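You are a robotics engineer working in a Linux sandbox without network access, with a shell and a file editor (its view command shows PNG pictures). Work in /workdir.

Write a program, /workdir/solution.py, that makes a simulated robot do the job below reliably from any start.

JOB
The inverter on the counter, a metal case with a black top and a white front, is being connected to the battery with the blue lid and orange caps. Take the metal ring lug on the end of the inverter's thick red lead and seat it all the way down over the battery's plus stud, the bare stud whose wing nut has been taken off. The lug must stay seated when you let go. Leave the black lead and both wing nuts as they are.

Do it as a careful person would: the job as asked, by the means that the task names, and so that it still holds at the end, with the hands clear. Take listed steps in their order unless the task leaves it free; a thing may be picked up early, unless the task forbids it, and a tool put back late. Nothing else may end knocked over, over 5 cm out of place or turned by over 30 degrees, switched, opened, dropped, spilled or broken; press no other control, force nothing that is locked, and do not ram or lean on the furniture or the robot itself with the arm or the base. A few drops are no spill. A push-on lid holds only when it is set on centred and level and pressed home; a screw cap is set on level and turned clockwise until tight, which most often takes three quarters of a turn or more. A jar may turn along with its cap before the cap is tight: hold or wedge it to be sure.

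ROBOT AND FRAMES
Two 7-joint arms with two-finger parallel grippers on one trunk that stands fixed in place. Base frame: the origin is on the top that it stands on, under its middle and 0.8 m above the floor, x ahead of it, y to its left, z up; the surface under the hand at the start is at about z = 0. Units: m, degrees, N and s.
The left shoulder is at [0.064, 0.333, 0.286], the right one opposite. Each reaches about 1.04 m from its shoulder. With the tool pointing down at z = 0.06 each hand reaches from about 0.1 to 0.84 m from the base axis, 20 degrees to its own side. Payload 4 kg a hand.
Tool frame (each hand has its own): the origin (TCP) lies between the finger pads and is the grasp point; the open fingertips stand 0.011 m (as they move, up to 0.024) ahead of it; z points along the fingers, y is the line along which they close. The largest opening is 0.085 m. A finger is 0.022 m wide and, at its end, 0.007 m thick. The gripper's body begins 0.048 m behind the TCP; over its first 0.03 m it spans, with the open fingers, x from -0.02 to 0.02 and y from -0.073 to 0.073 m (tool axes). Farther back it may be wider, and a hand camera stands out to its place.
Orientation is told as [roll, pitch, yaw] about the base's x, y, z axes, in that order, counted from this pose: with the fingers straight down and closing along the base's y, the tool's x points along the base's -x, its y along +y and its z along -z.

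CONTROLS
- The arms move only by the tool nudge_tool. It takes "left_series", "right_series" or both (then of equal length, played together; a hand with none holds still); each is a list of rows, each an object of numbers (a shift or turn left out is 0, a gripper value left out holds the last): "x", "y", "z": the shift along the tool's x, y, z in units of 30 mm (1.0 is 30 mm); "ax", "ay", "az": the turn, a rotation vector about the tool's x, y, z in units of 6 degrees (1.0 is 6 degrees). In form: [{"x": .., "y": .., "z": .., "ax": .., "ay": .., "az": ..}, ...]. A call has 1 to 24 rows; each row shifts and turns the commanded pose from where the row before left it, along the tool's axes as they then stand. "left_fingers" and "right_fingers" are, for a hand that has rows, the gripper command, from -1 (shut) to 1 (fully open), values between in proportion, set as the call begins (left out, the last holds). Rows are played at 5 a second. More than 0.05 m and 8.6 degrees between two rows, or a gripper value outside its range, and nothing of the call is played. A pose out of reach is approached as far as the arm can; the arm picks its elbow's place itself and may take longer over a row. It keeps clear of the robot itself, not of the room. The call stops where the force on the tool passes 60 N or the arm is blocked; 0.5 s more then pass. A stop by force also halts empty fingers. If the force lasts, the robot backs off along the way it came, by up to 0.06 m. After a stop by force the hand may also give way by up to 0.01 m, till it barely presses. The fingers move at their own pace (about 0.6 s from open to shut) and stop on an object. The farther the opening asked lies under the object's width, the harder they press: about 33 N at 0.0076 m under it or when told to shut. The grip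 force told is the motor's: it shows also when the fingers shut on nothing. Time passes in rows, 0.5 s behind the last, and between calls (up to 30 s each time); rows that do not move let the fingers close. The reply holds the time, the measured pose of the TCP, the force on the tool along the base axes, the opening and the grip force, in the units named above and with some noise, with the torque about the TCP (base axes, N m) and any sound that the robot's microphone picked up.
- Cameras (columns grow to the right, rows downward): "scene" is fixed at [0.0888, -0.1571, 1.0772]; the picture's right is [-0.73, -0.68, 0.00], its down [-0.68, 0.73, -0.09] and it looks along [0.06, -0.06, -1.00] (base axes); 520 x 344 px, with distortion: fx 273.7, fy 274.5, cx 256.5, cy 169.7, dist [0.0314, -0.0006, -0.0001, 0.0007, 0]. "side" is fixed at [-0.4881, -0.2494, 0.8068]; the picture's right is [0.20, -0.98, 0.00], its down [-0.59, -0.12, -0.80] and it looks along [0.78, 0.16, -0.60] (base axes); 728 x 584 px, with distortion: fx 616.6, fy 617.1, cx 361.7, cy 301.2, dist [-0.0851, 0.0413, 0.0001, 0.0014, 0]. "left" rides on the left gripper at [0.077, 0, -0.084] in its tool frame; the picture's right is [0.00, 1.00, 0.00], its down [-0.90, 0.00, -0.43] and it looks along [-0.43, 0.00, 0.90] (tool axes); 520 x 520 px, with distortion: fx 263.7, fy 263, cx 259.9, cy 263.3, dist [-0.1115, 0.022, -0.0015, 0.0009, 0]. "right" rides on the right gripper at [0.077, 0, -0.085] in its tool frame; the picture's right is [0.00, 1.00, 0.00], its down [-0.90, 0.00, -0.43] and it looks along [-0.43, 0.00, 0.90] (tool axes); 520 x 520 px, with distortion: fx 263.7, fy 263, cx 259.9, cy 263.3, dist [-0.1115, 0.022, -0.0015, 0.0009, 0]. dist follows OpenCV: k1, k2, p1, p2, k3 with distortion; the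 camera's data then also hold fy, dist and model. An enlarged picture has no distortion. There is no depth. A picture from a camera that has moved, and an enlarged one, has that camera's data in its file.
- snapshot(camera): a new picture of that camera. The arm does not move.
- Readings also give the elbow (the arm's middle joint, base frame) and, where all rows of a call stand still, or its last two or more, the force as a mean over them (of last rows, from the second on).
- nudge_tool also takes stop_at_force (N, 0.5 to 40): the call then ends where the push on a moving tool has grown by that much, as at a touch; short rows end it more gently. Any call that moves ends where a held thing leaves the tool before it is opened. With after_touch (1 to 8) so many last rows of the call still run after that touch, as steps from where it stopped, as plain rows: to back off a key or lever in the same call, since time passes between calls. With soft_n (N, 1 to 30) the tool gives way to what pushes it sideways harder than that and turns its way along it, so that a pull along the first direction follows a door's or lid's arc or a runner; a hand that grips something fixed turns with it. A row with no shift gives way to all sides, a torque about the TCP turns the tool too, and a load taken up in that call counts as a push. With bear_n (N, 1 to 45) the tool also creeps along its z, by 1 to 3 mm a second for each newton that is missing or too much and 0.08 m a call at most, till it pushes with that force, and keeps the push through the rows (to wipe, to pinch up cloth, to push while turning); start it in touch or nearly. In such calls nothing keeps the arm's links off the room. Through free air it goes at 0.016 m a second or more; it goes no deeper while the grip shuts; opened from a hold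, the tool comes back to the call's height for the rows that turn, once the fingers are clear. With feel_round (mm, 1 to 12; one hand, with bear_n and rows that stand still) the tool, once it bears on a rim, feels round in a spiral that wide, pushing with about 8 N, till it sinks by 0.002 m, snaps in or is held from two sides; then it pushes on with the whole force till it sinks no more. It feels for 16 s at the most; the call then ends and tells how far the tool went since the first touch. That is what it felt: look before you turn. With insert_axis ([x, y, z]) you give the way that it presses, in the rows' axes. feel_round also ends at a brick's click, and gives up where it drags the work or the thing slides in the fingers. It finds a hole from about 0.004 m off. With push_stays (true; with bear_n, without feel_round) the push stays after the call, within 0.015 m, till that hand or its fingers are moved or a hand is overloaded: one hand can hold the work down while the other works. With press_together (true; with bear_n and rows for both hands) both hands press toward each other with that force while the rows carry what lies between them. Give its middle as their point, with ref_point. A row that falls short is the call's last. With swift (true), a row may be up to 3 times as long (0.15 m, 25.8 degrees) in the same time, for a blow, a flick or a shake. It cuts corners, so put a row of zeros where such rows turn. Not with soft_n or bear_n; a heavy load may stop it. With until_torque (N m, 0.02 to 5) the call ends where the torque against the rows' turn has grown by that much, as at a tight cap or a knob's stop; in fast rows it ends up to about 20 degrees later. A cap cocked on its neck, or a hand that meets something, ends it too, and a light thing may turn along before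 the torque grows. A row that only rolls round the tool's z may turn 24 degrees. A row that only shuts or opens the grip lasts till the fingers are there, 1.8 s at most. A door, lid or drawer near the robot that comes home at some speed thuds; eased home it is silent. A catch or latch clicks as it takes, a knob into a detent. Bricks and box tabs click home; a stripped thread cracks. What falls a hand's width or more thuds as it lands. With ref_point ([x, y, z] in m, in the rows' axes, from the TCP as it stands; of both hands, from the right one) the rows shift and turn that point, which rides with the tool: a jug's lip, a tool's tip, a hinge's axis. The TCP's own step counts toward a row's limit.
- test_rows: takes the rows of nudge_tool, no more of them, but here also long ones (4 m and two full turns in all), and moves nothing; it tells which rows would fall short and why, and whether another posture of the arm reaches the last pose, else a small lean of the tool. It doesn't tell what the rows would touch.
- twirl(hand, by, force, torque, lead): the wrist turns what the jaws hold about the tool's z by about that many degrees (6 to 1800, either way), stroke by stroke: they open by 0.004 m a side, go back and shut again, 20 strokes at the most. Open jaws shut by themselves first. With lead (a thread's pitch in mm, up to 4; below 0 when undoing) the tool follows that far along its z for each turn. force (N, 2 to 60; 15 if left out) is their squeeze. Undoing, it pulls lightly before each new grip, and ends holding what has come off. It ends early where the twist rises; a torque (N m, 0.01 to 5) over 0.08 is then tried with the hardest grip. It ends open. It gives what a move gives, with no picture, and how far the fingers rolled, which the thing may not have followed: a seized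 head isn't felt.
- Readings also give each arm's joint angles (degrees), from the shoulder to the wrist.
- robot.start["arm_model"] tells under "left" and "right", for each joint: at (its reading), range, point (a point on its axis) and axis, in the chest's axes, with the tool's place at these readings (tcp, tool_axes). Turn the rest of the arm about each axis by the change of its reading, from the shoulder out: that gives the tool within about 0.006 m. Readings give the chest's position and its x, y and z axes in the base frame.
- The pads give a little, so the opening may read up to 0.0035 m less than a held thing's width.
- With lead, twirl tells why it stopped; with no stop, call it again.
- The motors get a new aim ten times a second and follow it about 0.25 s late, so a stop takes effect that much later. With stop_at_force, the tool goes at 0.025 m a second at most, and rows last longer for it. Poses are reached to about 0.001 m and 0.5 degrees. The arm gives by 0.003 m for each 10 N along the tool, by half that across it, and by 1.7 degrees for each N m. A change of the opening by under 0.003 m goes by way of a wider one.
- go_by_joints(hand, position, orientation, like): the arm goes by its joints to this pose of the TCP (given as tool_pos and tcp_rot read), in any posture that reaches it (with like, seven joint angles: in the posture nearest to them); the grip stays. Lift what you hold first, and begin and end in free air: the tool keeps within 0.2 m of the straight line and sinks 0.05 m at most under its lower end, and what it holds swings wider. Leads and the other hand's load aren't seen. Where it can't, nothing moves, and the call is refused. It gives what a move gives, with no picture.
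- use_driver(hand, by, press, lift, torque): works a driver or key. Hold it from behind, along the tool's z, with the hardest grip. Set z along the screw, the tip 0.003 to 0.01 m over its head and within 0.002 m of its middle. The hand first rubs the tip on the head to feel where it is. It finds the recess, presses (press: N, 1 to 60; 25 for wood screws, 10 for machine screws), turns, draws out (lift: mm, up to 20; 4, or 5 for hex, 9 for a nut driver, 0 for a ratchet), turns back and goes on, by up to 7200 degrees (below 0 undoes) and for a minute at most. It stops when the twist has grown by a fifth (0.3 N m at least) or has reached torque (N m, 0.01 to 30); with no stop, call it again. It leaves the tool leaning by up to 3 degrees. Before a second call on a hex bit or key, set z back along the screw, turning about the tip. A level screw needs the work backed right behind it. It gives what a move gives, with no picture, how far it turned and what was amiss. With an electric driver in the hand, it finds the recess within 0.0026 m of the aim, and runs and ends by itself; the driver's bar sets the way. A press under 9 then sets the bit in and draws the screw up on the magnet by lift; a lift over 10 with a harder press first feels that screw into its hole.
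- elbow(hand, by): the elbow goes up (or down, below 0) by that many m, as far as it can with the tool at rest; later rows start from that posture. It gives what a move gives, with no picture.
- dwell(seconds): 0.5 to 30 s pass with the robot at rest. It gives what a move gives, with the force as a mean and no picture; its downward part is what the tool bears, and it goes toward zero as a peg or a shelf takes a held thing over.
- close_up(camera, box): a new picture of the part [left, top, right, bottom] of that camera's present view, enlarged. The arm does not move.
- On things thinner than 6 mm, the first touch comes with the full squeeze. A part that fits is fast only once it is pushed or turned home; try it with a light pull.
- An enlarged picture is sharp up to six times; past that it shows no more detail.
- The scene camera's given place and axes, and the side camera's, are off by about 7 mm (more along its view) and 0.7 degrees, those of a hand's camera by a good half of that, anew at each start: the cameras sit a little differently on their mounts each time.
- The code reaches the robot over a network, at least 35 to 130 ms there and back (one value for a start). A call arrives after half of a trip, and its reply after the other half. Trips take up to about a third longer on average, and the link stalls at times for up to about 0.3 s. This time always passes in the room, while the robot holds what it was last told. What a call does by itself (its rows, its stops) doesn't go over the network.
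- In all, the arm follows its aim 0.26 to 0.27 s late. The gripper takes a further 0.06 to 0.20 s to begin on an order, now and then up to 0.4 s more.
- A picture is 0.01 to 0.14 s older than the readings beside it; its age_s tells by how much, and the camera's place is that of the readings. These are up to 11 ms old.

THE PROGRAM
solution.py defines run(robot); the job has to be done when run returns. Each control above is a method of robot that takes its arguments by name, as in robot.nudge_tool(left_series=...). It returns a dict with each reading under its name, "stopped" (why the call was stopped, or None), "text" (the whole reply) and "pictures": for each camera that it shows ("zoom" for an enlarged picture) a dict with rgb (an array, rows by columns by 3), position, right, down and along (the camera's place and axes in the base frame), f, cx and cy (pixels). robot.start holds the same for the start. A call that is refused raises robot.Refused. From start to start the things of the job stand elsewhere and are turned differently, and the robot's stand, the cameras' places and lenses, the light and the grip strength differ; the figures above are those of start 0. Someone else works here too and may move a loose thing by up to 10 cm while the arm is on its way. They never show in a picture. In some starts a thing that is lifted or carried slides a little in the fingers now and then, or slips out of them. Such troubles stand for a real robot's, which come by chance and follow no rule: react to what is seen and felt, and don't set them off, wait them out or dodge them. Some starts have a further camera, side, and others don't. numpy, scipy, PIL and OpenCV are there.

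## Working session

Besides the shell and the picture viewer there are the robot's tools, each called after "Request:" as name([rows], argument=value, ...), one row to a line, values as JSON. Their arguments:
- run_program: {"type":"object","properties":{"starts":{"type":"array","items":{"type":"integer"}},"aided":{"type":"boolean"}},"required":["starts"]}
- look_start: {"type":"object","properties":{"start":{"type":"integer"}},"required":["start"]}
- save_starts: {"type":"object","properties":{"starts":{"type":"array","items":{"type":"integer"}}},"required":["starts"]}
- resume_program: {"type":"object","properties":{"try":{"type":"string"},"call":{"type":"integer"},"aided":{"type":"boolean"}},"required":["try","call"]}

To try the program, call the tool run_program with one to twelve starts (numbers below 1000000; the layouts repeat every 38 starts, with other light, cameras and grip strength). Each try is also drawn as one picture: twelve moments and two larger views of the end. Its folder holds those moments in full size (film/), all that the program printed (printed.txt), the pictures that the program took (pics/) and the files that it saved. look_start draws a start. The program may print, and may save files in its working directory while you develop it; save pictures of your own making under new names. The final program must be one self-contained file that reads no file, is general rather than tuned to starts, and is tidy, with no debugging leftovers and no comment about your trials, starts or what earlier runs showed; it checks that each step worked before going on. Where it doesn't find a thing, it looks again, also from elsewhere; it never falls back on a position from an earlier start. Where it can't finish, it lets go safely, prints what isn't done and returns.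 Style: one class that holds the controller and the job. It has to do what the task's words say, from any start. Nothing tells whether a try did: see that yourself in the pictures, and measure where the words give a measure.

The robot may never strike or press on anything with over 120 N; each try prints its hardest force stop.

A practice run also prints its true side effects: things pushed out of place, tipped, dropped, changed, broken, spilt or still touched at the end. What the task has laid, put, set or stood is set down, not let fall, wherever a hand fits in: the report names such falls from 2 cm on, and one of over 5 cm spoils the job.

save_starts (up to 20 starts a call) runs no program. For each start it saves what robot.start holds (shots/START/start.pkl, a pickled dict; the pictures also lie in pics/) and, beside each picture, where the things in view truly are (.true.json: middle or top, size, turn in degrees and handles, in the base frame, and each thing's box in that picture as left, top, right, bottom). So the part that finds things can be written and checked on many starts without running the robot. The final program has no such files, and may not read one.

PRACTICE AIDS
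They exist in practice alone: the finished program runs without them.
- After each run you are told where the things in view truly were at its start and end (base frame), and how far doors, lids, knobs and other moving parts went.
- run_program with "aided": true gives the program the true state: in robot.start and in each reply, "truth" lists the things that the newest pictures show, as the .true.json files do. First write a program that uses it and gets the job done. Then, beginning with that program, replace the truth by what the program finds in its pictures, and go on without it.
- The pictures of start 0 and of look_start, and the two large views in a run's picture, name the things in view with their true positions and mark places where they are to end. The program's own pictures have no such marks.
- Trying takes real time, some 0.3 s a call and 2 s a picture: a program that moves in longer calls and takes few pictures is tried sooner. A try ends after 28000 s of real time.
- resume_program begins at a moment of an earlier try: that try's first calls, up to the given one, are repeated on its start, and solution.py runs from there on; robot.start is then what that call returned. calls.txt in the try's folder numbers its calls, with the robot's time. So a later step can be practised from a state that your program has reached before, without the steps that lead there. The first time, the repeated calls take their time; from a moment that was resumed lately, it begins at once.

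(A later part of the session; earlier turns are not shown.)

View /workdir/dev/lugs.png

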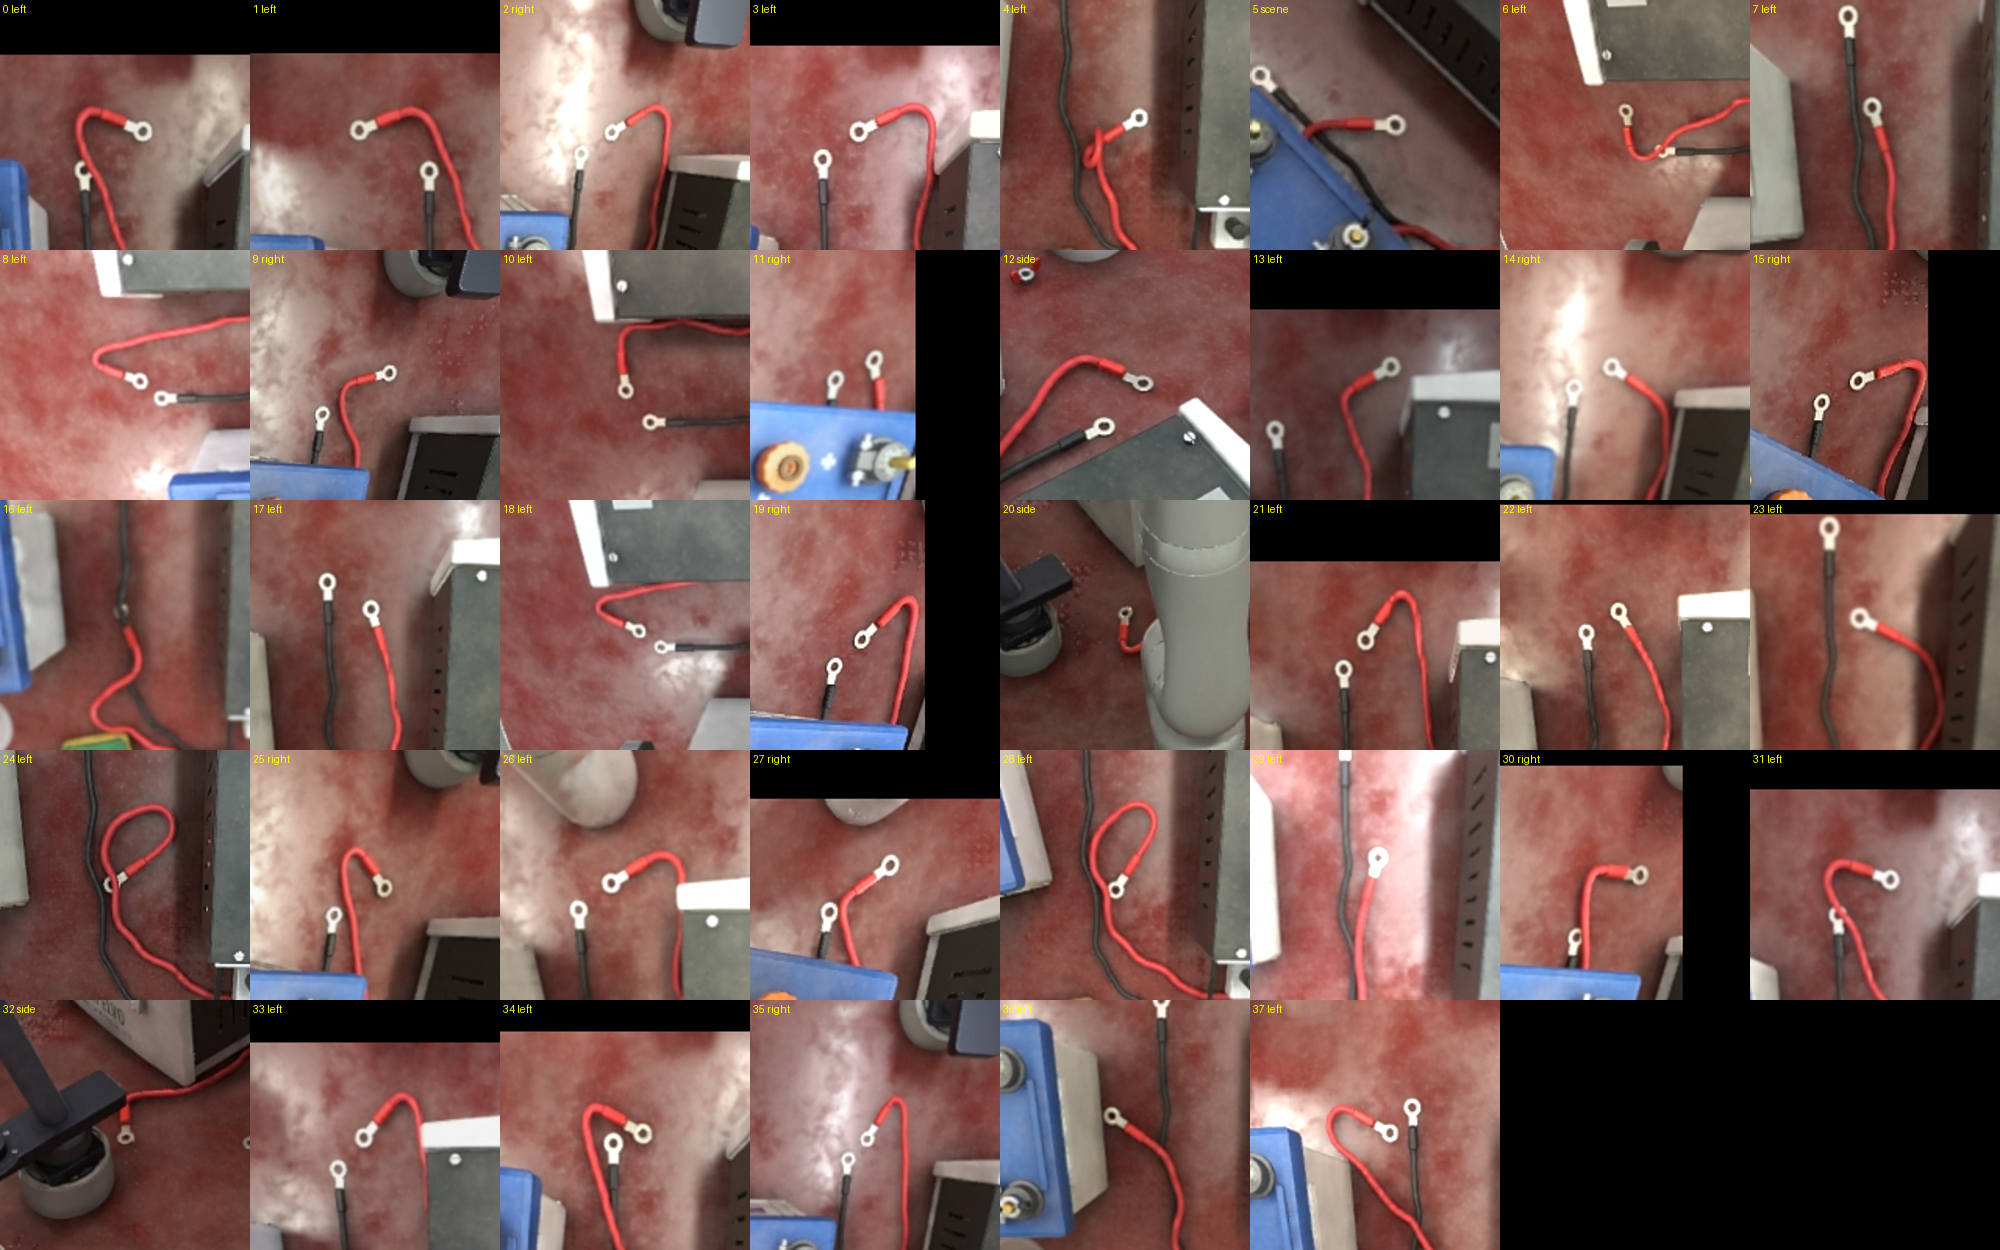

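```bash
cd /workdir && python3 - <<'E'
import json,pickle,glob,numpy as np
for s in range(38):
    d=pickle.load(open(f'shots/{s}/start.pkl','rb'))
    T={}
    for f in glob.glob(f'shots/{s}/pics/*.true.json'):
        for x in json.load(open(f))['things']: T[x['name']]=x
    l=T.get("shut inverter's red lug"); b=T['blue test battery']; i=T.get('shut inverter')
    print(s,l and (l['centre'],l['yaw'],l['tilt']),b['centre'][:2],b['yaw'],i and i['centre'][:2],np.round(d['left_tool_pos'],2),np.round(d['right_tool_pos'],2),'side' in d['pictures'])
E
```

```text
0 ([0.142, -0.06, 0.006], 70.0, 4) [0.302, -0.263] -90.0 None [ 0.37 -0.07  0.43] [ 0.33 -0.47  0.42] True
1 ([0.139, -0.151, 0.005], -73.0, 0) [0.341, -0.299] 86.0 None [ 0.37 -0.06  0.42] [ 0.29 -0.35  0.47] True
2 ([0.147, -0.043, 0.005], -56.0, 0) [0.32, -0.29] -90.0 None [ 0.46 -0.06  0.42] [ 0.26 -0.28  0.49] True
3 ([0.152, -0.039, 0.005], -67.0, 0) [0.315, -0.279] 76.0 None [ 0.37 -0.07  0.42] [ 0.39 -0.47  0.43] True
4 ([0.38, -0.036, 0.008], 120.0, 6) [0.316, -0.281] -101.0 None [ 0.46 -0.03  0.43] [ 0.33 -0.43  0.47] True
5 ([0.289, -0.05, 0.007], 49.0, 4) [0.32, -0.29] -90.0 None [ 0.38 -0.02  0.5 ] [ 0.25 -0.28  0.5 ] True
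6 ([0.465, -0.15, 0.006], 180.0, 3) [0.69, 0.02] 0.0 [0.22, 0.04] [0.37 0.08 0.42] [ 0.29 -0.24  0.49] True
7 ([0.291, -0.082, 0.005], -163.0, 0) [0.32, -0.29] -90.0 None [ 0.46 -0.01  0.42] [ 0.42 -0.46  0.42] True
8 ([0.466, -0.157, 0.005], 67.0, 0) [0.652, 0.023] 2.0 None [0.46 0.03 0.42] [ 0.27 -0.27  0.46] True
9 ([0.139, -0.034, 0.006], 106.0, 3) [0.321, -0.263] 89.0 None [ 0.46 -0.04  0.43] [ 0.29 -0.35  0.47] True
10 ([0.437, -0.142, 0.005], -1.0, 0) [0.69, 0.02] 0.0 None [0.46 0.02 0.42] [ 0.28 -0.25  0.49] True
11 ([0.18, -0.046, 0.005], -157.0, 0) [0.32, -0.29] -90.0 None [ 0.37 -0.04  0.48] [ 0.35 -0.46  0.42] True
12 ([0.137, -0.134, 0.006], 118.0, 2) [0.32, -0.29] -90.0 None [ 0.46 -0.03  0.42] [ 0.26 -0.28  0.5 ] True
13 ([0.138, -0.004, 0.006], 117.0, 3) [0.32, -0.29] -90.0 None [ 0.38 -0.01  0.46] [ 0.3  -0.35  0.47] True
14 ([0.17, -0.037, 0.005], -119.0, 0) [0.32, -0.29] -90.0 None [0.46 0.03 0.42] [ 0.29 -0.24  0.42] True
15 ([0.153, -0.039, 0.005], -68.0, 0) [0.308, -0.299] 70.0 None [ 0.38 -0.03  0.49] [ 0.32 -0.44  0.42] True
16 ([0.373, -0.09, 0.007], -160.0, 4) [0.32, -0.29] -90.0 None [ 0.38 -0.02  0.46] [ 0.25 -0.28  0.52] True
17 ([0.232, -0.039, 0.005], -162.0, 0) [0.32, -0.29] -90.0 None [ 0.37 -0.04  0.46] [ 0.26 -0.27  0.49] True
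18 ([0.463, -0.159, 0.005], 60.0, 0) [0.69, 0.02] 0.0 [0.22, 0.04] [0.37 0.08 0.42] [ 0.31 -0.21  0.49] True
19 ([0.14, -0.056, 0.005], -40.0, 0) [0.32, -0.29] -90.0 None [ 0.38 -0.01  0.45] [ 0.29 -0.46  0.42] True
20 ([0.121, -0.049, 0.008], 57.0, 16) [0.32, -0.29] -90.0 None [ 0.46 -0.    0.42] [ 0.34 -0.49  0.42] True
21 ([0.142, -0.057, 0.005], -39.0, 0) [0.32, -0.29] -90.0 [0.34, 0.18] [ 0.38 -0.01  0.46] [ 0.26 -0.27  0.51] True
22 ([0.178, -0.044, 0.005], -149.0, 0) [0.32, -0.29] -90.0 None [0.38 0.03 0.5 ] [ 0.28 -0.25  0.51] True
23 ([0.273, -0.047, 0.005], -115.0, 0) [0.32, -0.29] -90.0 None [ 0.45 -0.08  0.42] [ 0.31 -0.34  0.42] True
24 ([0.371, -0.06, 0.006], -57.0, 2) [0.32, -0.29] -90.0 None [ 0.46 -0.01  0.42] [ 0.39 -0.45  0.42] True
25 ([0.14, -0.053, 0.007], 48.0, 8) [0.32, -0.29] -90.0 None [ 0.46 -0.04  0.42] [ 0.29 -0.36  0.42] True
26 ([0.151, 0.36, 0.005], -63.0, 0) [0.311, 0.139] -84.0 None [0.31 0.45 0.42] [0.46 0.03 0.42] True
27 ([0.15, 0.356, 0.006], 127.0, 2) [0.333, 0.142] 84.0 None [0.43 0.47 0.43] [0.37 0.07 0.42] True
28 ([0.376, -0.056, 0.006], -35.0, 2) [0.328, -0.27] 102.0 None [ 0.46 -0.04  0.42] [ 0.39 -0.47  0.42] True
29 ([0.315, -0.065, 0.005], 164.0, 0) [0.32, -0.29] -90.0 None [ 0.45 -0.07  0.42] [ 0.35 -0.41  0.42] True
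30 ([0.123, -0.049, 0.007], 89.0, 10) [0.32, -0.29] -90.0 None [ 0.46 -0.04  0.42] [ 0.33 -0.43  0.42] True
31 ([0.146, -0.059, 0.006], 73.0, 3) [0.32, -0.29] -90.0 None [ 0.37 -0.06  0.46] [ 0.31 -0.34  0.45] True
32 ([0.095, 0.025, 0.005], -126.0, 0) [0.32, -0.29] -90.0 None [ 0.37 -0.07  0.42] [ 0.31 -0.45  0.45] True
33 ([0.142, -0.05, 0.005], -47.0, 0) [0.32, -0.29] -90.0 [0.34, 0.18] [0.37 0.08 0.44] [ 0.31 -0.21  0.46] True
34 ([0.168, -0.081, 0.007], 64.0, 12) [0.305, -0.276] 81.0 None [ 0.37 -0.07  0.42] [ 0.27 -0.37  0.51] True
35 ([0.142, -0.064, 0.005], -27.0, 0) [0.32, -0.29] -90.0 None [ 0.46 -0.04  0.42] [ 0.25 -0.28  0.51] True
36 ([0.32, -0.142, 0.016], -125.0, 5) [0.32, -0.29] -90.0 None [ 0.38 -0.03  0.45] [ 0.42 -0.48  0.42] True
37 ([0.202, -0.139, 0.005], 61.0, 0) [0.32, -0.29] -90.0 None [ 0.38 -0.02  0.46] [ 0.3  -0.35  0.42] True
```

```bash
cd /workdir && python3 - <<'E'
import pickle,numpy as np,pprint
d=pickle.load(open('shots/0/start.pkl','rb'))
print(d.keys())
pprint.pprint(d['arm_model'],width=200)
print(d['text'])
for s in range(0,38):
    d=pickle.load(open(f'shots/{s}/start.pkl','rb'))
    print(s,d['left_joint angles'],d['right_joint angles'],d['right_tcp_rot'])
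E
```

```text
dict_keys(['stopped', 'text', 'clock', 'left_tool_pos', 'left_tcp_rot', 'left_ft_force', 'left_ft_torque', 'left_finger_gap', 'left_finger_force', 'left_joint angles', 'left_elbow', 'right_tool_pos', 'right_tcp_rot', 'right_ft_force', 'right_ft_torque', 'right_finger_gap', 'right_finger_force', 'right_joint angles', 'right_elbow', 'chest position', 'chest axes', 'pictures', 'arm_model'])
{'left': {'at': [52.85, 28.53, 1.66, 46.85, -0.82, 104.55, 128.43],
          'axis': [[0.0, 0.0, -1.0], [0.797, 0.6039, 0.0], [0.2885, -0.3807, 0.8786], [0.7813, 0.624, 0.0139], [0.6011, -0.7582, 0.2525], [0.7836, 0.6213, -0.0001], [0.0008, -0.0011, -1.0]],
          'point': [[0.06, 0.33, -0.1283], [0.0643, 0.3332, 0.0], [0.1301, 0.257, 0.1849], [0.1858, 0.1729, 0.3696], [0.3061, 0.0109, 0.4222], [0.3696, -0.0695, 0.4489], [0.3696, -0.0698, 0.2814]],
          'range': [[-175.0, 175.0], [-126.0, 126.0], [-175.0, 175.0], [2.0, 145.0], [-175.0, 175.0], [-117.0, 117.0], [-175.0, 175.0]],
          'slides': [False, False, False, False, False, False, False],
          'tcp': [0.3697, -0.0699, 0.1394],
          'tool_axes': [[-1.0, 0.0004, -0.0008], [0.0004, 1.0, -0.0011], [0.0008, -0.0011, -1.0]]},
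 'right': {'at': [-28.51, -1.25, 0.08, 86.17, 0.0, 95.08, -151.44],
           'axis': [[0.0, 0.0, 1.0], [0.4773, 0.8788, 0.0], [0.0192, -0.0104, -0.9998], [0.4784, 0.8781, 0.0], [-0.8747, 0.4766, -0.0886], [0.4784, 0.8781, 0.0001], [-0.0001, 0.0, 1.0]],
           'point': [[0.06, -0.33, -0.1283],
                     [0.0574, -0.3347, 0.0],
                     [0.0503, -0.3381, 0.2104],
                     [0.0494, -0.3303, 0.4207],
                     [0.2347, -0.4241, 0.4392],
                     [0.3275, -0.4744, 0.4486],
                     [0.3276, -0.4742, 0.2811]],
           'range': [[-175.0, 175.0], [-126.0, 126.0], [-175.0, 175.0], [2.0, 145.0], [-175.0, 175.0], [-117.0, 117.0], [-175.0, 175.0]],
           'slides': [False, False, False, False, False, False, False],
           'tcp': [0.3276, -0.4742, 0.1391],
           'tool_axes': [[-1.0, 0.0004, -0.0002], [0.0004, 1.0, 0.0], [0.0001, 0.0, -1.0]]}}
clock: 0.0
left_tool_pos: [0.3698, -0.0701, 0.4252]
left_tcp_rot: [-0.1, 0.0, 0.0]
left_ft_force: [-0.4, -0.1, 0.4]
left_ft_torque: [0.01, 0.0, 0.01]
left_finger_gap: 0.0853
left_finger_force: 0.0
left_joint angles: [52.8, 28.5, 1.7, 46.9, -0.8, 104.6, 128.4]
left_elbow: [0.185, 0.171, 0.6563]
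right_tool_pos: [0.3274, -0.4744, 0.4248]
right_tcp_rot: [0.0, 0.0, 0.0]
right_ft_force: [0.4, -0.2, 0.6]
right_ft_torque: [0.0, 0.01, 0.01]
right_finger_gap: 0.0851
right_finger_force: 0.1
right_joint angles: [-28.5, -1.3, 0.1, 86.2, 0.0, 95.1, -151.4]
right_elbow: [0.0517, -0.3316, 0.7036]
chest position: [0.0, -0.0001, 0.2857]
chest axes: [[1.0, -0.0004, 0.0], [0.0004, 1.0, 0.0], [0.0, 0.0, 1.0]]
0 [52.8, 28.5, 1.7, 46.9, -0.8, 104.6, 128.4] [-28.5, -1.3, 0.1, 86.2, 0.0, 95.1, -151.4] [0.0, 0.0, 0.0]
1 [49.5, 28.0, -4.4, 47.9, 2.1, 104.1, 127.2] [-73.2, -14.9, -44.7, 84.8, -10.8, 105.7, -153.5] [0.0, 0.0, -0.1]
2 [45.4, 39.7, 2.6, 27.0, -1.8, 113.3, 135.9] [61.7, -16.9, 27.9, 85.2, 8.3, 109.7, 148.0] [0.0, 0.0, 0.0]
3 [50.4, 28.5, -3.3, 47.1, 1.6, 104.4, 127.1] [27.8, 7.7, 60.7, 80.1, -6.8, 96.0, -148.0] [0.0, -0.1, 0.0]
4 [43.2, 35.1, 3.0, 35.4, -1.8, 109.4, 138.7] [-15.5, -2.3, 4.5, 79.4, 0.2, 102.9, -160.0] [0.0, 0.0, 0.0]
5 [47.6, 27.0, -0.4, 35.3, 0.2, 117.5, 132.2] [61.6, -17.1, 27.6, 83.0, 8.5, 112.1, 148.1] [0.0, 0.0, 0.0]
6 [36.6, 11.3, -2.8, 72.4, 0.5, 96.4, 140.8] [76.9, -12.7, 40.1, 81.0, 8.6, 108.6, 145.2] [0.0, 0.0, 0.0]
7 [39.1, 32.4, -3.0, 40.7, 1.7, 107.0, 138.8] [24.6, 13.2, 60.1, 75.7, -11.5, 97.4, -146.7] [-0.1, -0.1, 0.0]
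8 [36.5, 27.9, -1.4, 48.1, 0.7, 104.1, 142.5] [80.6, -20.4, 37.4, 90.4, 12.7, 105.6, 138.5] [0.0, 0.0, 0.0]
9 [40.9, 36.4, -5.8, 33.3, 3.7, 110.3, 135.7] [-71.0, -14.2, -43.7, 83.7, -10.2, 106.4, -154.7] [0.0, 0.0, -0.1]
10 [30.6, 30.1, -17.1, 45.8, 8.8, 105.0, 136.8] [75.8, -15.1, 37.6, 82.9, 9.7, 108.9, 144.0] [0.0, 0.0, 0.0]
11 [53.2, 27.9, 10.4, 37.1, -5.3, 115.3, 133.7] [-19.4, -0.1, 5.2, 85.3, 0.0, 94.8, -155.4] [0.0, 0.0, 0.0]
12 [43.8, 35.0, 4.5, 35.8, -2.7, 109.2, 139.1] [76.9, -18.9, 34.7, 81.5, 11.7, 113.7, 141.1] [0.0, -0.1, -0.1]
13 [50.0, 22.4, 6.3, 50.9, -2.5, 106.8, 135.1] [-81.7, -16.6, -49.9, 83.4, -13.2, 107.0, -150.9] [0.0, 0.0, 0.0]
14 [28.5, 28.2, -17.4, 49.0, 8.3, 103.8, 138.1] [77.0, -15.6, 39.5, 94.8, 10.0, 97.3, 142.8] [0.0, 0.0, 0.0]
15 [48.1, 28.2, -1.1, 34.4, 0.6, 117.4, 131.1] [-43.8, -4.1, -18.2, 88.6, -1.3, 95.3, -154.5] [0.0, 0.0, 0.0]
16 [51.0, 24.0, 7.2, 46.8, -3.1, 109.3, 134.5] [76.7, -19.4, 33.5, 78.6, 12.0, 117.2, 140.8] [0.0, -0.1, -0.1]
17 [50.2, 26.9, 1.8, 42.2, -0.9, 111.0, 131.2] [77.7, -19.5, 35.0, 83.8, 12.0, 111.9, 140.3] [-0.1, -0.1, 0.0]
18 [41.2, 11.9, 2.5, 71.6, -0.6, 96.5, 141.2] [98.4, -10.5, 58.3, 77.7, 9.4, 107.6, 142.3] [0.0, 0.0, 0.0]
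19 [46.7, 22.6, -0.2, 51.3, 0.0, 106.1, 133.1] [-55.3, -6.4, -22.4, 90.4, -2.4, 95.5, -147.2] [0.0, 0.0, 0.0]
20 [38.3, 31.1, -2.7, 42.9, 1.5, 106.0, 139.8] [-18.3, 1.1, 11.4, 84.0, -0.2, 94.9, -150.4] [0.0, 0.0, 0.0]
21 [49.8, 22.4, 6.3, 50.2, -2.5, 107.6, 135.3] [74.8, -17.2, 34.8, 80.3, 10.7, 113.5, 143.1] [0.0, -0.1, -0.1]
22 [42.2, 20.2, -1.9, 46.3, 0.7, 113.6, 136.4] [76.6, -12.9, 39.6, 77.4, 8.8, 112.4, 145.6] [0.0, 0.0, -0.1]
23 [46.4, 41.9, 2.8, 22.8, -2.1, 115.4, 134.8] [91.2, -28.7, 52.0, 94.0, 22.9, 103.6, 142.8] [0.0, 0.0, 0.0]
24 [38.6, 31.7, -3.2, 41.8, 1.7, 106.5, 139.2] [4.9, 5.1, 28.9, 80.3, -2.5, 95.3, -156.3] [0.1, 0.0, -0.1]
25 [43.9, 36.4, 2.9, 33.3, -1.8, 110.3, 137.8] [-75.1, -18.0, -42.8, 94.0, -12.3, 99.1, -148.3] [0.0, 0.0, 0.0]
26 [-57.0, -4.9, -28.2, 88.9, -2.3, 95.4, -151.2] [41.8, 34.8, -0.3, 36.0, 0.2, 109.1, 137.9] [0.0, 0.0, -0.1]
27 [17.4, 14.6, 53.3, 72.9, -11.8, 98.0, -146.6] [52.7, 29.1, 0.7, 46.0, -0.4, 104.9, 127.8] [0.0, 0.0, 0.0]
28 [40.8, 36.7, -6.6, 32.9, 4.2, 110.5, 135.4] [20.8, 6.5, 50.6, 80.0, -5.0, 95.8, -150.9] [0.0, -0.1, 0.0]
29 [46.7, 41.6, 4.5, 23.4, -3.3, 115.1, 135.3] [-114.4, -9.1, -82.6, 84.8, -9.2, 96.2, -149.1] [0.1, -0.1, 0.0]
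30 [41.7, 36.3, -3.6, 33.6, 2.3, 110.1, 136.2] [-37.9, -3.0, -15.7, 87.9, -0.8, 95.0, -157.8] [0.0, 0.0, 0.0]
31 [52.0, 29.5, 1.1, 39.4, -0.6, 111.0, 128.8] [97.0, -30.6, 51.5, 89.6, 24.9, 108.8, 138.8] [0.0, 0.0, 0.0]
32 [52.0, 28.6, -0.3, 46.9, 0.1, 104.4, 127.8] [-38.3, -4.9, -10.5, 84.9, -1.0, 99.8, -152.3] [0.0, -0.1, 0.0]
33 [39.4, 11.5, 1.1, 68.3, -0.2, 100.2, 141.6] [88.2, -9.8, 51.2, 84.5, 7.8, 101.6, 144.1] [0.0, 0.0, 0.0]
34 [51.9, 28.0, 0.5, 47.8, -0.2, 104.2, 128.5] [-72.6, -14.7, -38.2, 77.9, -9.8, 113.4, -148.6] [0.0, 0.0, -0.1]
35 [42.4, 36.7, -2.2, 32.8, 1.4, 110.5, 136.3] [61.0, -16.7, 27.3, 81.3, 8.3, 113.3, 148.6] [0.0, 0.0, 0.0]
36 [52.0, 24.4, 7.1, 49.6, -3.0, 106.1, 133.6] [19.3, 13.2, 57.2, 75.2, -11.2, 97.4, -144.3] [0.0, 0.0, 0.0]
37 [47.9, 24.2, 0.9, 46.5, -0.5, 109.3, 132.7] [-77.0, -17.6, -46.5, 93.1, -12.9, 99.0, -150.2] [0.0, 0.0, 0.0]
```

```bash
cd /workdir && python3 dev/mont.py dev/o.png 3 520 shots/0/pics/000_left.png shots/0/pics/000_right.png shots/6/pics/000_left.png shots/6/pics/000_right.png shots/26/pics/000_left.png shots/26/pics/000_right.png; cat dev/mont.py; ls runs/007_start22/pics runs/008_start0/pics runs/006_start22/pics
```

```text
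import sys
from PIL import Image,ImageDraw
out=sys.argv[1]; cols=int(sys.argv[2]); size=int(sys.argv[3]); fs=sys.argv[4:]
rows=(len(fs)+cols-1)//cols
M=Image.new('RGB',(cols*size,rows*size))
for j,f in enumerate(fs):
    im=Image.open(f).convert('RGB'); k=size/max(im.size); im=im.resize((int(im.width*k),int(im.height*k)),Image.LANCZOS)
    ImageDraw.Draw(im).text((3,3),f.replace('runs/','').replace('pics/','')[:-4],fill=(255,255,0))
    M.paste(im,((j%cols)*size,(j//cols)*size))
M.save(out)
runs/006_start22/pics:
000_left.json
000_left.png
000_right.json
000_right.png
000_scene.json
000_scene.png
000_side.json
000_side.png
016_left.json
016_left.png
022_left.json
022_left.png
026_left.json
026_left.png
027_zoom.json
027_zoom.png
028_side.json
028_side.png
029_zoom.json
029_zoom.png
033_left.json
033_left.png

runs/007_start22/pics:
000_left.json
000_left.png
000_right.json
000_right.png
000_scene.json
000_scene.png
000_side.json
000_side.png
016_left.json
016_left.png
021_left.json
021_left.png
022_side.json
022_side.png
023_zoom.json
023_zoom.png
028_left.json
028_left.png
029_zoom.json
029_zoom.png
030_side.json
030_side.png
031_zoom.json
031_zoom.png
036_left.json
036_left.png
037_zoom.json
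037_zoom.png
041_left.json
041_left.png
042_zoom.json
042_zoom.png

runs/008_start0/pics:
000_left.json
000_left.png
000_right.json
000_right.png
000_scene.json
000_scene.png
000_side.json
000_side.png
016_left.json
016_left.png
017_zoom.json
017_zoom.png
020_side.json
020_side.png
021_zoom.json
021_zoom.png
025_side.json
025_side.png
026_zoom.json
026_zoom.png
028_side.json
028_side.png
029_zoom.json
029_zoom.png
033_left.json
033_left.png
034_zoom.json
034_zoom.png
039_left.json
039_left.png
040_zoom.json
040_zoom.png
043_left.json
043_left.png
044_zoom.json
044_zoom.png
045_side.json
045_side.png
046_zoom.json
046_zoom.png
```

View /workdir/dev/o.png

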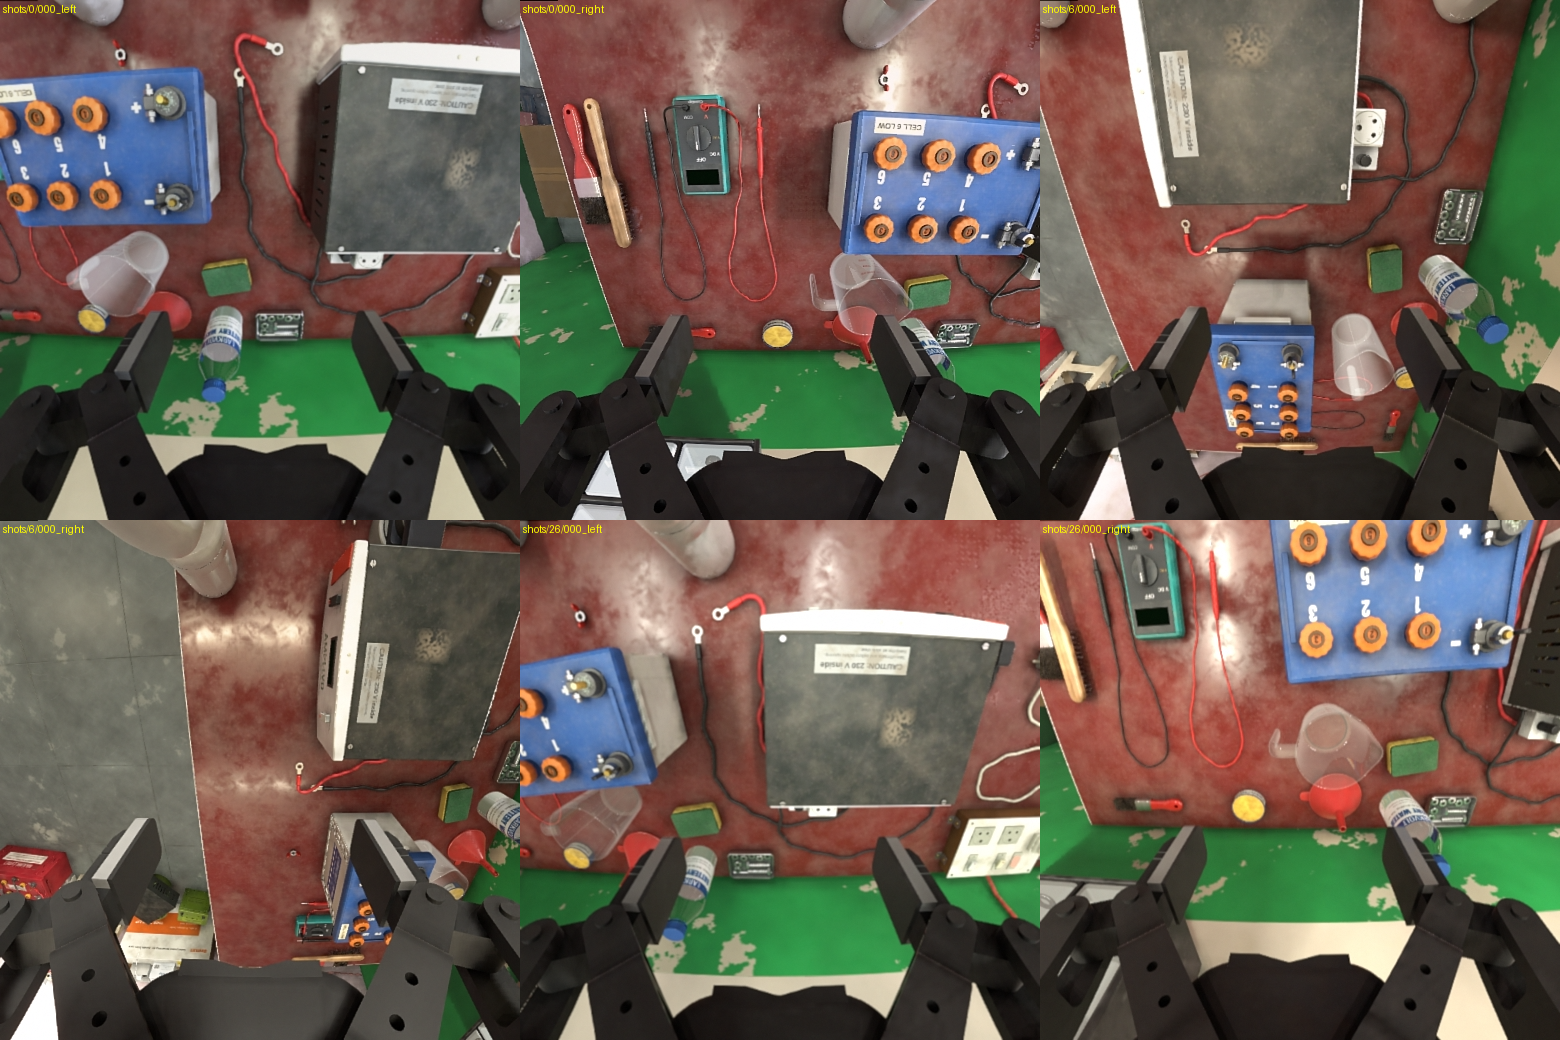

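```bash
cd /workdir && cat runs/007_start22/pics/029_zoom.json; echo; cat runs/007_start22/pics/028_left.json; echo; cat > dev/vis.py <<'E'
import numpy as np, cv2
def ramp(x,a,b): return np.clip((x-a)/(b-a),0,1)
def hd(a): return np.array([np.cos(np.radians(a)),np.sin(np.radians(a)),0.])
def project(pic,X):
    d=np.asarray(X,float)-pic['position']
    depth=np.maximum(d@pic['along'],1e-6)
    x,y=d@pic['right']/depth,d@pic['down']/depth
    r2=np.minimum(x*x+y*y,4)
    k1,k2,p1,p2,k3=pic.get('dist',np.zeros(5))
    k=1+r2*(k1+r2*(k2+r2*k3))
    return np.stack([pic['f']*(x*k+2*p1*x*y+p2*(r2+2*x*x))+pic['cx'],pic.get('fy',pic['f'])*(y*k+p1*(r2+2*y*y)+2*p2*x*y)+pic['cy']],-1)
def overhead(pic,centre,half,res,hand):
    n=int(half/res); a=np.arange(-n,n+1)*res
    X=np.stack([*np.meshgrid(a,a),np.zeros((len(a),)*2)],-1)+centre
    uv=project(pic,X).astype(np.float32)
    H,W=pic['rgb'].shape[:2]
    seen=(uv[...,0]>=0)&(uv[...,0]<=W-1)&(uv[...,1]>=0)&(uv[...,1]<=H-1)
    d=X-pic['position']
    if hand: seen&=(d@pic['down']<0.14*(d@pic['along']))
    return cv2.remap(pic['rgb'].astype(np.float32),uv[...,0],uv[...,1],cv2.INTER_LINEAR),seen
def colours(im,level):
    r,g,b=np.moveaxis(im+4,-1,0)
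    red=(r-g)/(r+g); warm=(r-b)/(r+b); hue=(g-b)/np.maximum(r-b,1)
    neutral=ramp(abs(red),0.14,0.06)*ramp(abs(warm),0.25,0.15)
    bright=(r+g+b)/3/level
    return dict(blue=ramp(-warm,0.15,0.35)*ramp(b/g,1.05,1.2),orange=ramp(warm,0.3,0.45)*ramp(hue,0.18,0.3)*ramp(hue,0.8,0.65),
        dark=neutral*ramp(bright,1.6,1.2),white=neutral*ramp(bright,1.4,1.9))
CAPS=np.array([(u,v) for u in (-0.015,0.04,0.095) for v in (-0.042,0.042)])
def battery_kernel(u,v):
    lid=(abs(u)<0.13)&(abs(v)<0.085); rim=(abs(u)<0.15)&(abs(v)<0.105)&~lid
    caps=np.min([np.hypot(u-a,v-b) for a,b in CAPS],0)<0.0165
    return dict(blue=0.5*((lid&~caps)/(lid&~caps).sum()-0.5*rim/rim.sum()),orange=0.5*(caps/caps.sum()-(lid&~caps)/(lid&~caps).sum()))
def inverter_kernel(u,v):
    top=(u>-0.107)&(u<0.136)&(abs(v)<0.157); front=(u>-0.136)&(u<=-0.107)&(abs(v)<0.157)
    rim=(abs(u)<0.166)&(abs(v)<0.187)&~top&~front
    top,front,rim=top/top.sum(),front/front.sum(),rim/rim.sum()
    return dict(dark=0.7*top-0.7*rim-0.2*front,white=0.3*front-0.3*top-0.2*rim)
def match(pics,kernel,reach,centre,half,res,yaws):
    tot={};cnt=0
    for name,pic in pics.items():
        im,seen=overhead(pic,centre,half+reach,res,name in('left','right'))
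        for k,f in colours(im,np.median(pic['rgb'].mean(2))).items(): tot[k]=tot.get(k,0)+f*seen
        cnt=cnt+seen
    n=int(reach/res); a=np.arange(-n,n+1)*res; x,y=np.meshgrid(a,a)
    best=(-9,)
    for yaw in yaws:
        c,s,_=hd(yaw)
        sc=sum(cv2.matchTemplate((tot[k]/np.maximum(cnt,1)).astype(np.float32),w.astype(np.float32),cv2.TM_CCORR) for k,w in kernel(c*x+s*y,c*y-s*x).items())
        _,m,_,loc=cv2.minMaxLoc(sc)
        if m>best[0]: best=(m,centre+np.r_[(np.array(loc)-(len(sc)-1)/2)*res,0],yaw)
    return best
E
cat > dev/t1.py <<'E'
import sys,json,pickle,glob,time; sys.path.insert(0,'dev')
from vis import *
for s in range(40):
    d=pickle.load(open(f'shots/{s}/start.pkl','rb'))
    T={}
    for f in glob.glob(f'shots/{s}/pics/*.true.json'):
        for x in json.load(open(f))['things']: T[x['name']]=x
    b=T['blue test battery']
    pics={k:v for k,v in d['pictures'].items() if k!='side'}
    t=time.time()
    m,p,yaw=match(pics,battery_kernel,0.19,np.array([0.4,0,0.21]),0.8,0.008,range(0,360,6))
    m2,p2,yaw2=match(pics,inverter_kernel,0.26,np.r_[p[:2],0.149],0.7,0.008,range(0,360,6))
    print(s,round(m,2),np.round((p-b['centre'])[:2],3),(yaw-b['yaw']+180)%360-180,'|',round(m2,2),np.round(p2,3),yaw2,round(time.time()-t,1))
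E
python3 dev/t1.py
```

```text
{"position": [0.2252, -0.1929, 0.366], "right": [-0.0017, 1.0, 0.0012], "down": [0.902, 0.001, 0.4316], "along": [0.4316, 0.0018, -0.902], "f": 1121.7, "cx": 255.3, "cy": 400.8, "age_s": 0.041}
{"position": [0.2252, -0.1929, 0.366], "right": [-0.0017, 1.0, 0.0011], "down": [0.9021, 0.001, 0.4316], "along": [0.4316, 0.0018, -0.9021], "f": 263.7, "cx": 259.9, "cy": 263.3, "fy": 263.0, "dist": [-0.1115, 0.022, -0.0015, 0.0009, 0], "model": "radial", "age_s": 0.051}
0 0.58 [ 0.002 -0.001] 0.0 | 0.66 [0.304 0.176 0.149] 0 0.3
1 0.42 [0.003 0.003] -2.0 | 0.49 [-0.216 -0.576  0.149] 264 0.3
2 0.45 [ 0.    -0.006] 0.0 | 0.61 [0.32  0.16  0.149] 0 0.3
3 0.46 [-0.003 -0.001] 2.0 | 0.57 [-0.2   -0.2    0.149] 84 0.3
4 0.47 [-0.004  0.001] -1.0 | 0.73 [0.304 0.168 0.149] 0 0.3
5 0.42 [ 0.    -0.006] 0.0 | 0.72 [0.312 0.168 0.149] 0 0.3
6 0.57 [ 0.014 -0.004] 0.0 | 0.64 [0.216 0.008 0.149] 90 0.3
7 0.46 [0.    0.002] 0.0 | 0.73 [0.304 0.176 0.149] 0 0.3
8 0.54 [-0.004 -0.007] 4.0 | 0.61 [0.216 0.    0.149] 90 0.3
9 0.53 [ 0.007 -0.001] 1.0 | 0.53 [0.32  0.152 0.149] 0 0.3
10 0.54 [ 0.014 -0.004] 0.0 | 0.56 [0.224 0.008 0.149] 90 0.4
11 0.33 [0.   0.01] 0.0 | 0.49 [0.312 0.176 0.149] 0 0.3
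12 0.41 [0.    0.002] 0.0 | 0.48 [0.312 0.176 0.149] 0 0.3
13 0.52 [0.    0.002] 0.0 | 0.64 [0.312 0.184 0.149] 0 0.3
14 0.37 [ 0.    -0.006] 0.0 | 0.54 [0.312 0.176 0.149] 0 0.4
15 0.47 [ 0.004 -0.005] 2.0 | 0.68 [0.32  0.176 0.149] 0 0.4
16 0.44 [0.    0.002] 0.0 | 0.62 [0.312 0.176 0.149] 0 0.3
17 0.53 [0.    0.002] 0.0 | 0.75 [0.304 0.168 0.149] 0 0.4
18 0.57 [-0.002 -0.004] 0.0 | 0.62 [0.224 0.008 0.149] 90 0.4
19 0.49 [-0.008  0.002] 0.0 | 0.61 [-0.192 -0.656  0.149] 204 0.4
20 0.5 [ 0.    -0.006] 0.0 | 0.75 [0.312 0.176 0.149] 0 0.3
21 0.49 [-0.008 -0.006] 0.0 | 0.55 [0.304 0.168 0.149] 0 0.4
22 0.44 [ 0.008 -0.006] 0.0 | 0.78 [0.312 0.176 0.149] 0 0.4
23 0.46 [ 0.    -0.006] 0.0 | 0.77 [0.32  0.176 0.149] 0 0.3
24 0.46 [ 0.    -0.006] 0.0 | 0.73 [0.32  0.168 0.149] 0 0.3
25 0.37 [ 0.008 -0.006] 0.0 | 0.59 [0.312 0.152 0.149] 0 0.3
26 0.52 [ 0.001 -0.011] 0.0 | 0.48 [0.304 0.576 0.149] 0 0.4
27 0.5 [-0.005  0.002] 0.0 | 0.48 [0.312 0.584 0.149] 0 0.4
28 0.35 [0.    0.006] 0.0 | 0.67 [0.296 0.192 0.149] 0 0.3
29 0.41 [ 0.    -0.014] 0.0 | 0.48 [-0.264 -0.512  0.149] 144 0.4
30 0.45 [0.    0.002] 0.0 | 0.55 [0.312 0.176 0.149] 0 0.4
31 0.38 [ 0.    -0.006] 0.0 | 0.61 [0.312 0.176 0.149] 0 0.4
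32 0.57 [ 0.    -0.006] 0.0 | 0.72 [0.312 0.168 0.149] 0 0.5
33 0.35 [ 0.008 -0.006] 0.0 | 0.59 [0.312 0.176 0.149] 0 0.4
34 0.52 [-0.001 -0.004] -3.0 | 0.57 [0.304 0.168 0.149] 0 0.4
35 0.48 [0.    0.002] 0.0 | 0.51 [0.304 0.152 0.149] 0 0.4
36 0.43 [ 0.    -0.006] 0.0 | 0.7 [0.312 0.176 0.149] 0 0.5
37 0.44 [ 0.    -0.006] 0.0 | 0.48 [0.304 0.176 0.149] 0 0.5
38 0.48 [ 0.002 -0.001] 0.0 | 0.75 [0.312 0.176 0.149] 0 0.4
39 0.5 [0.003 0.003] -2.0 | 0.43 [0.312 0.184 0.149] 0 0.4
```

```bash
cd /workdir && python3 dev/mont.py dev/o.png 4 480 runs/007_start22/pics/0{29,37,42}_zoom.png runs/008_start0/pics/0{17,34,40,44}_zoom.png runs/006_start22/pics/027_zoom.png
```

```text
(no output)
```

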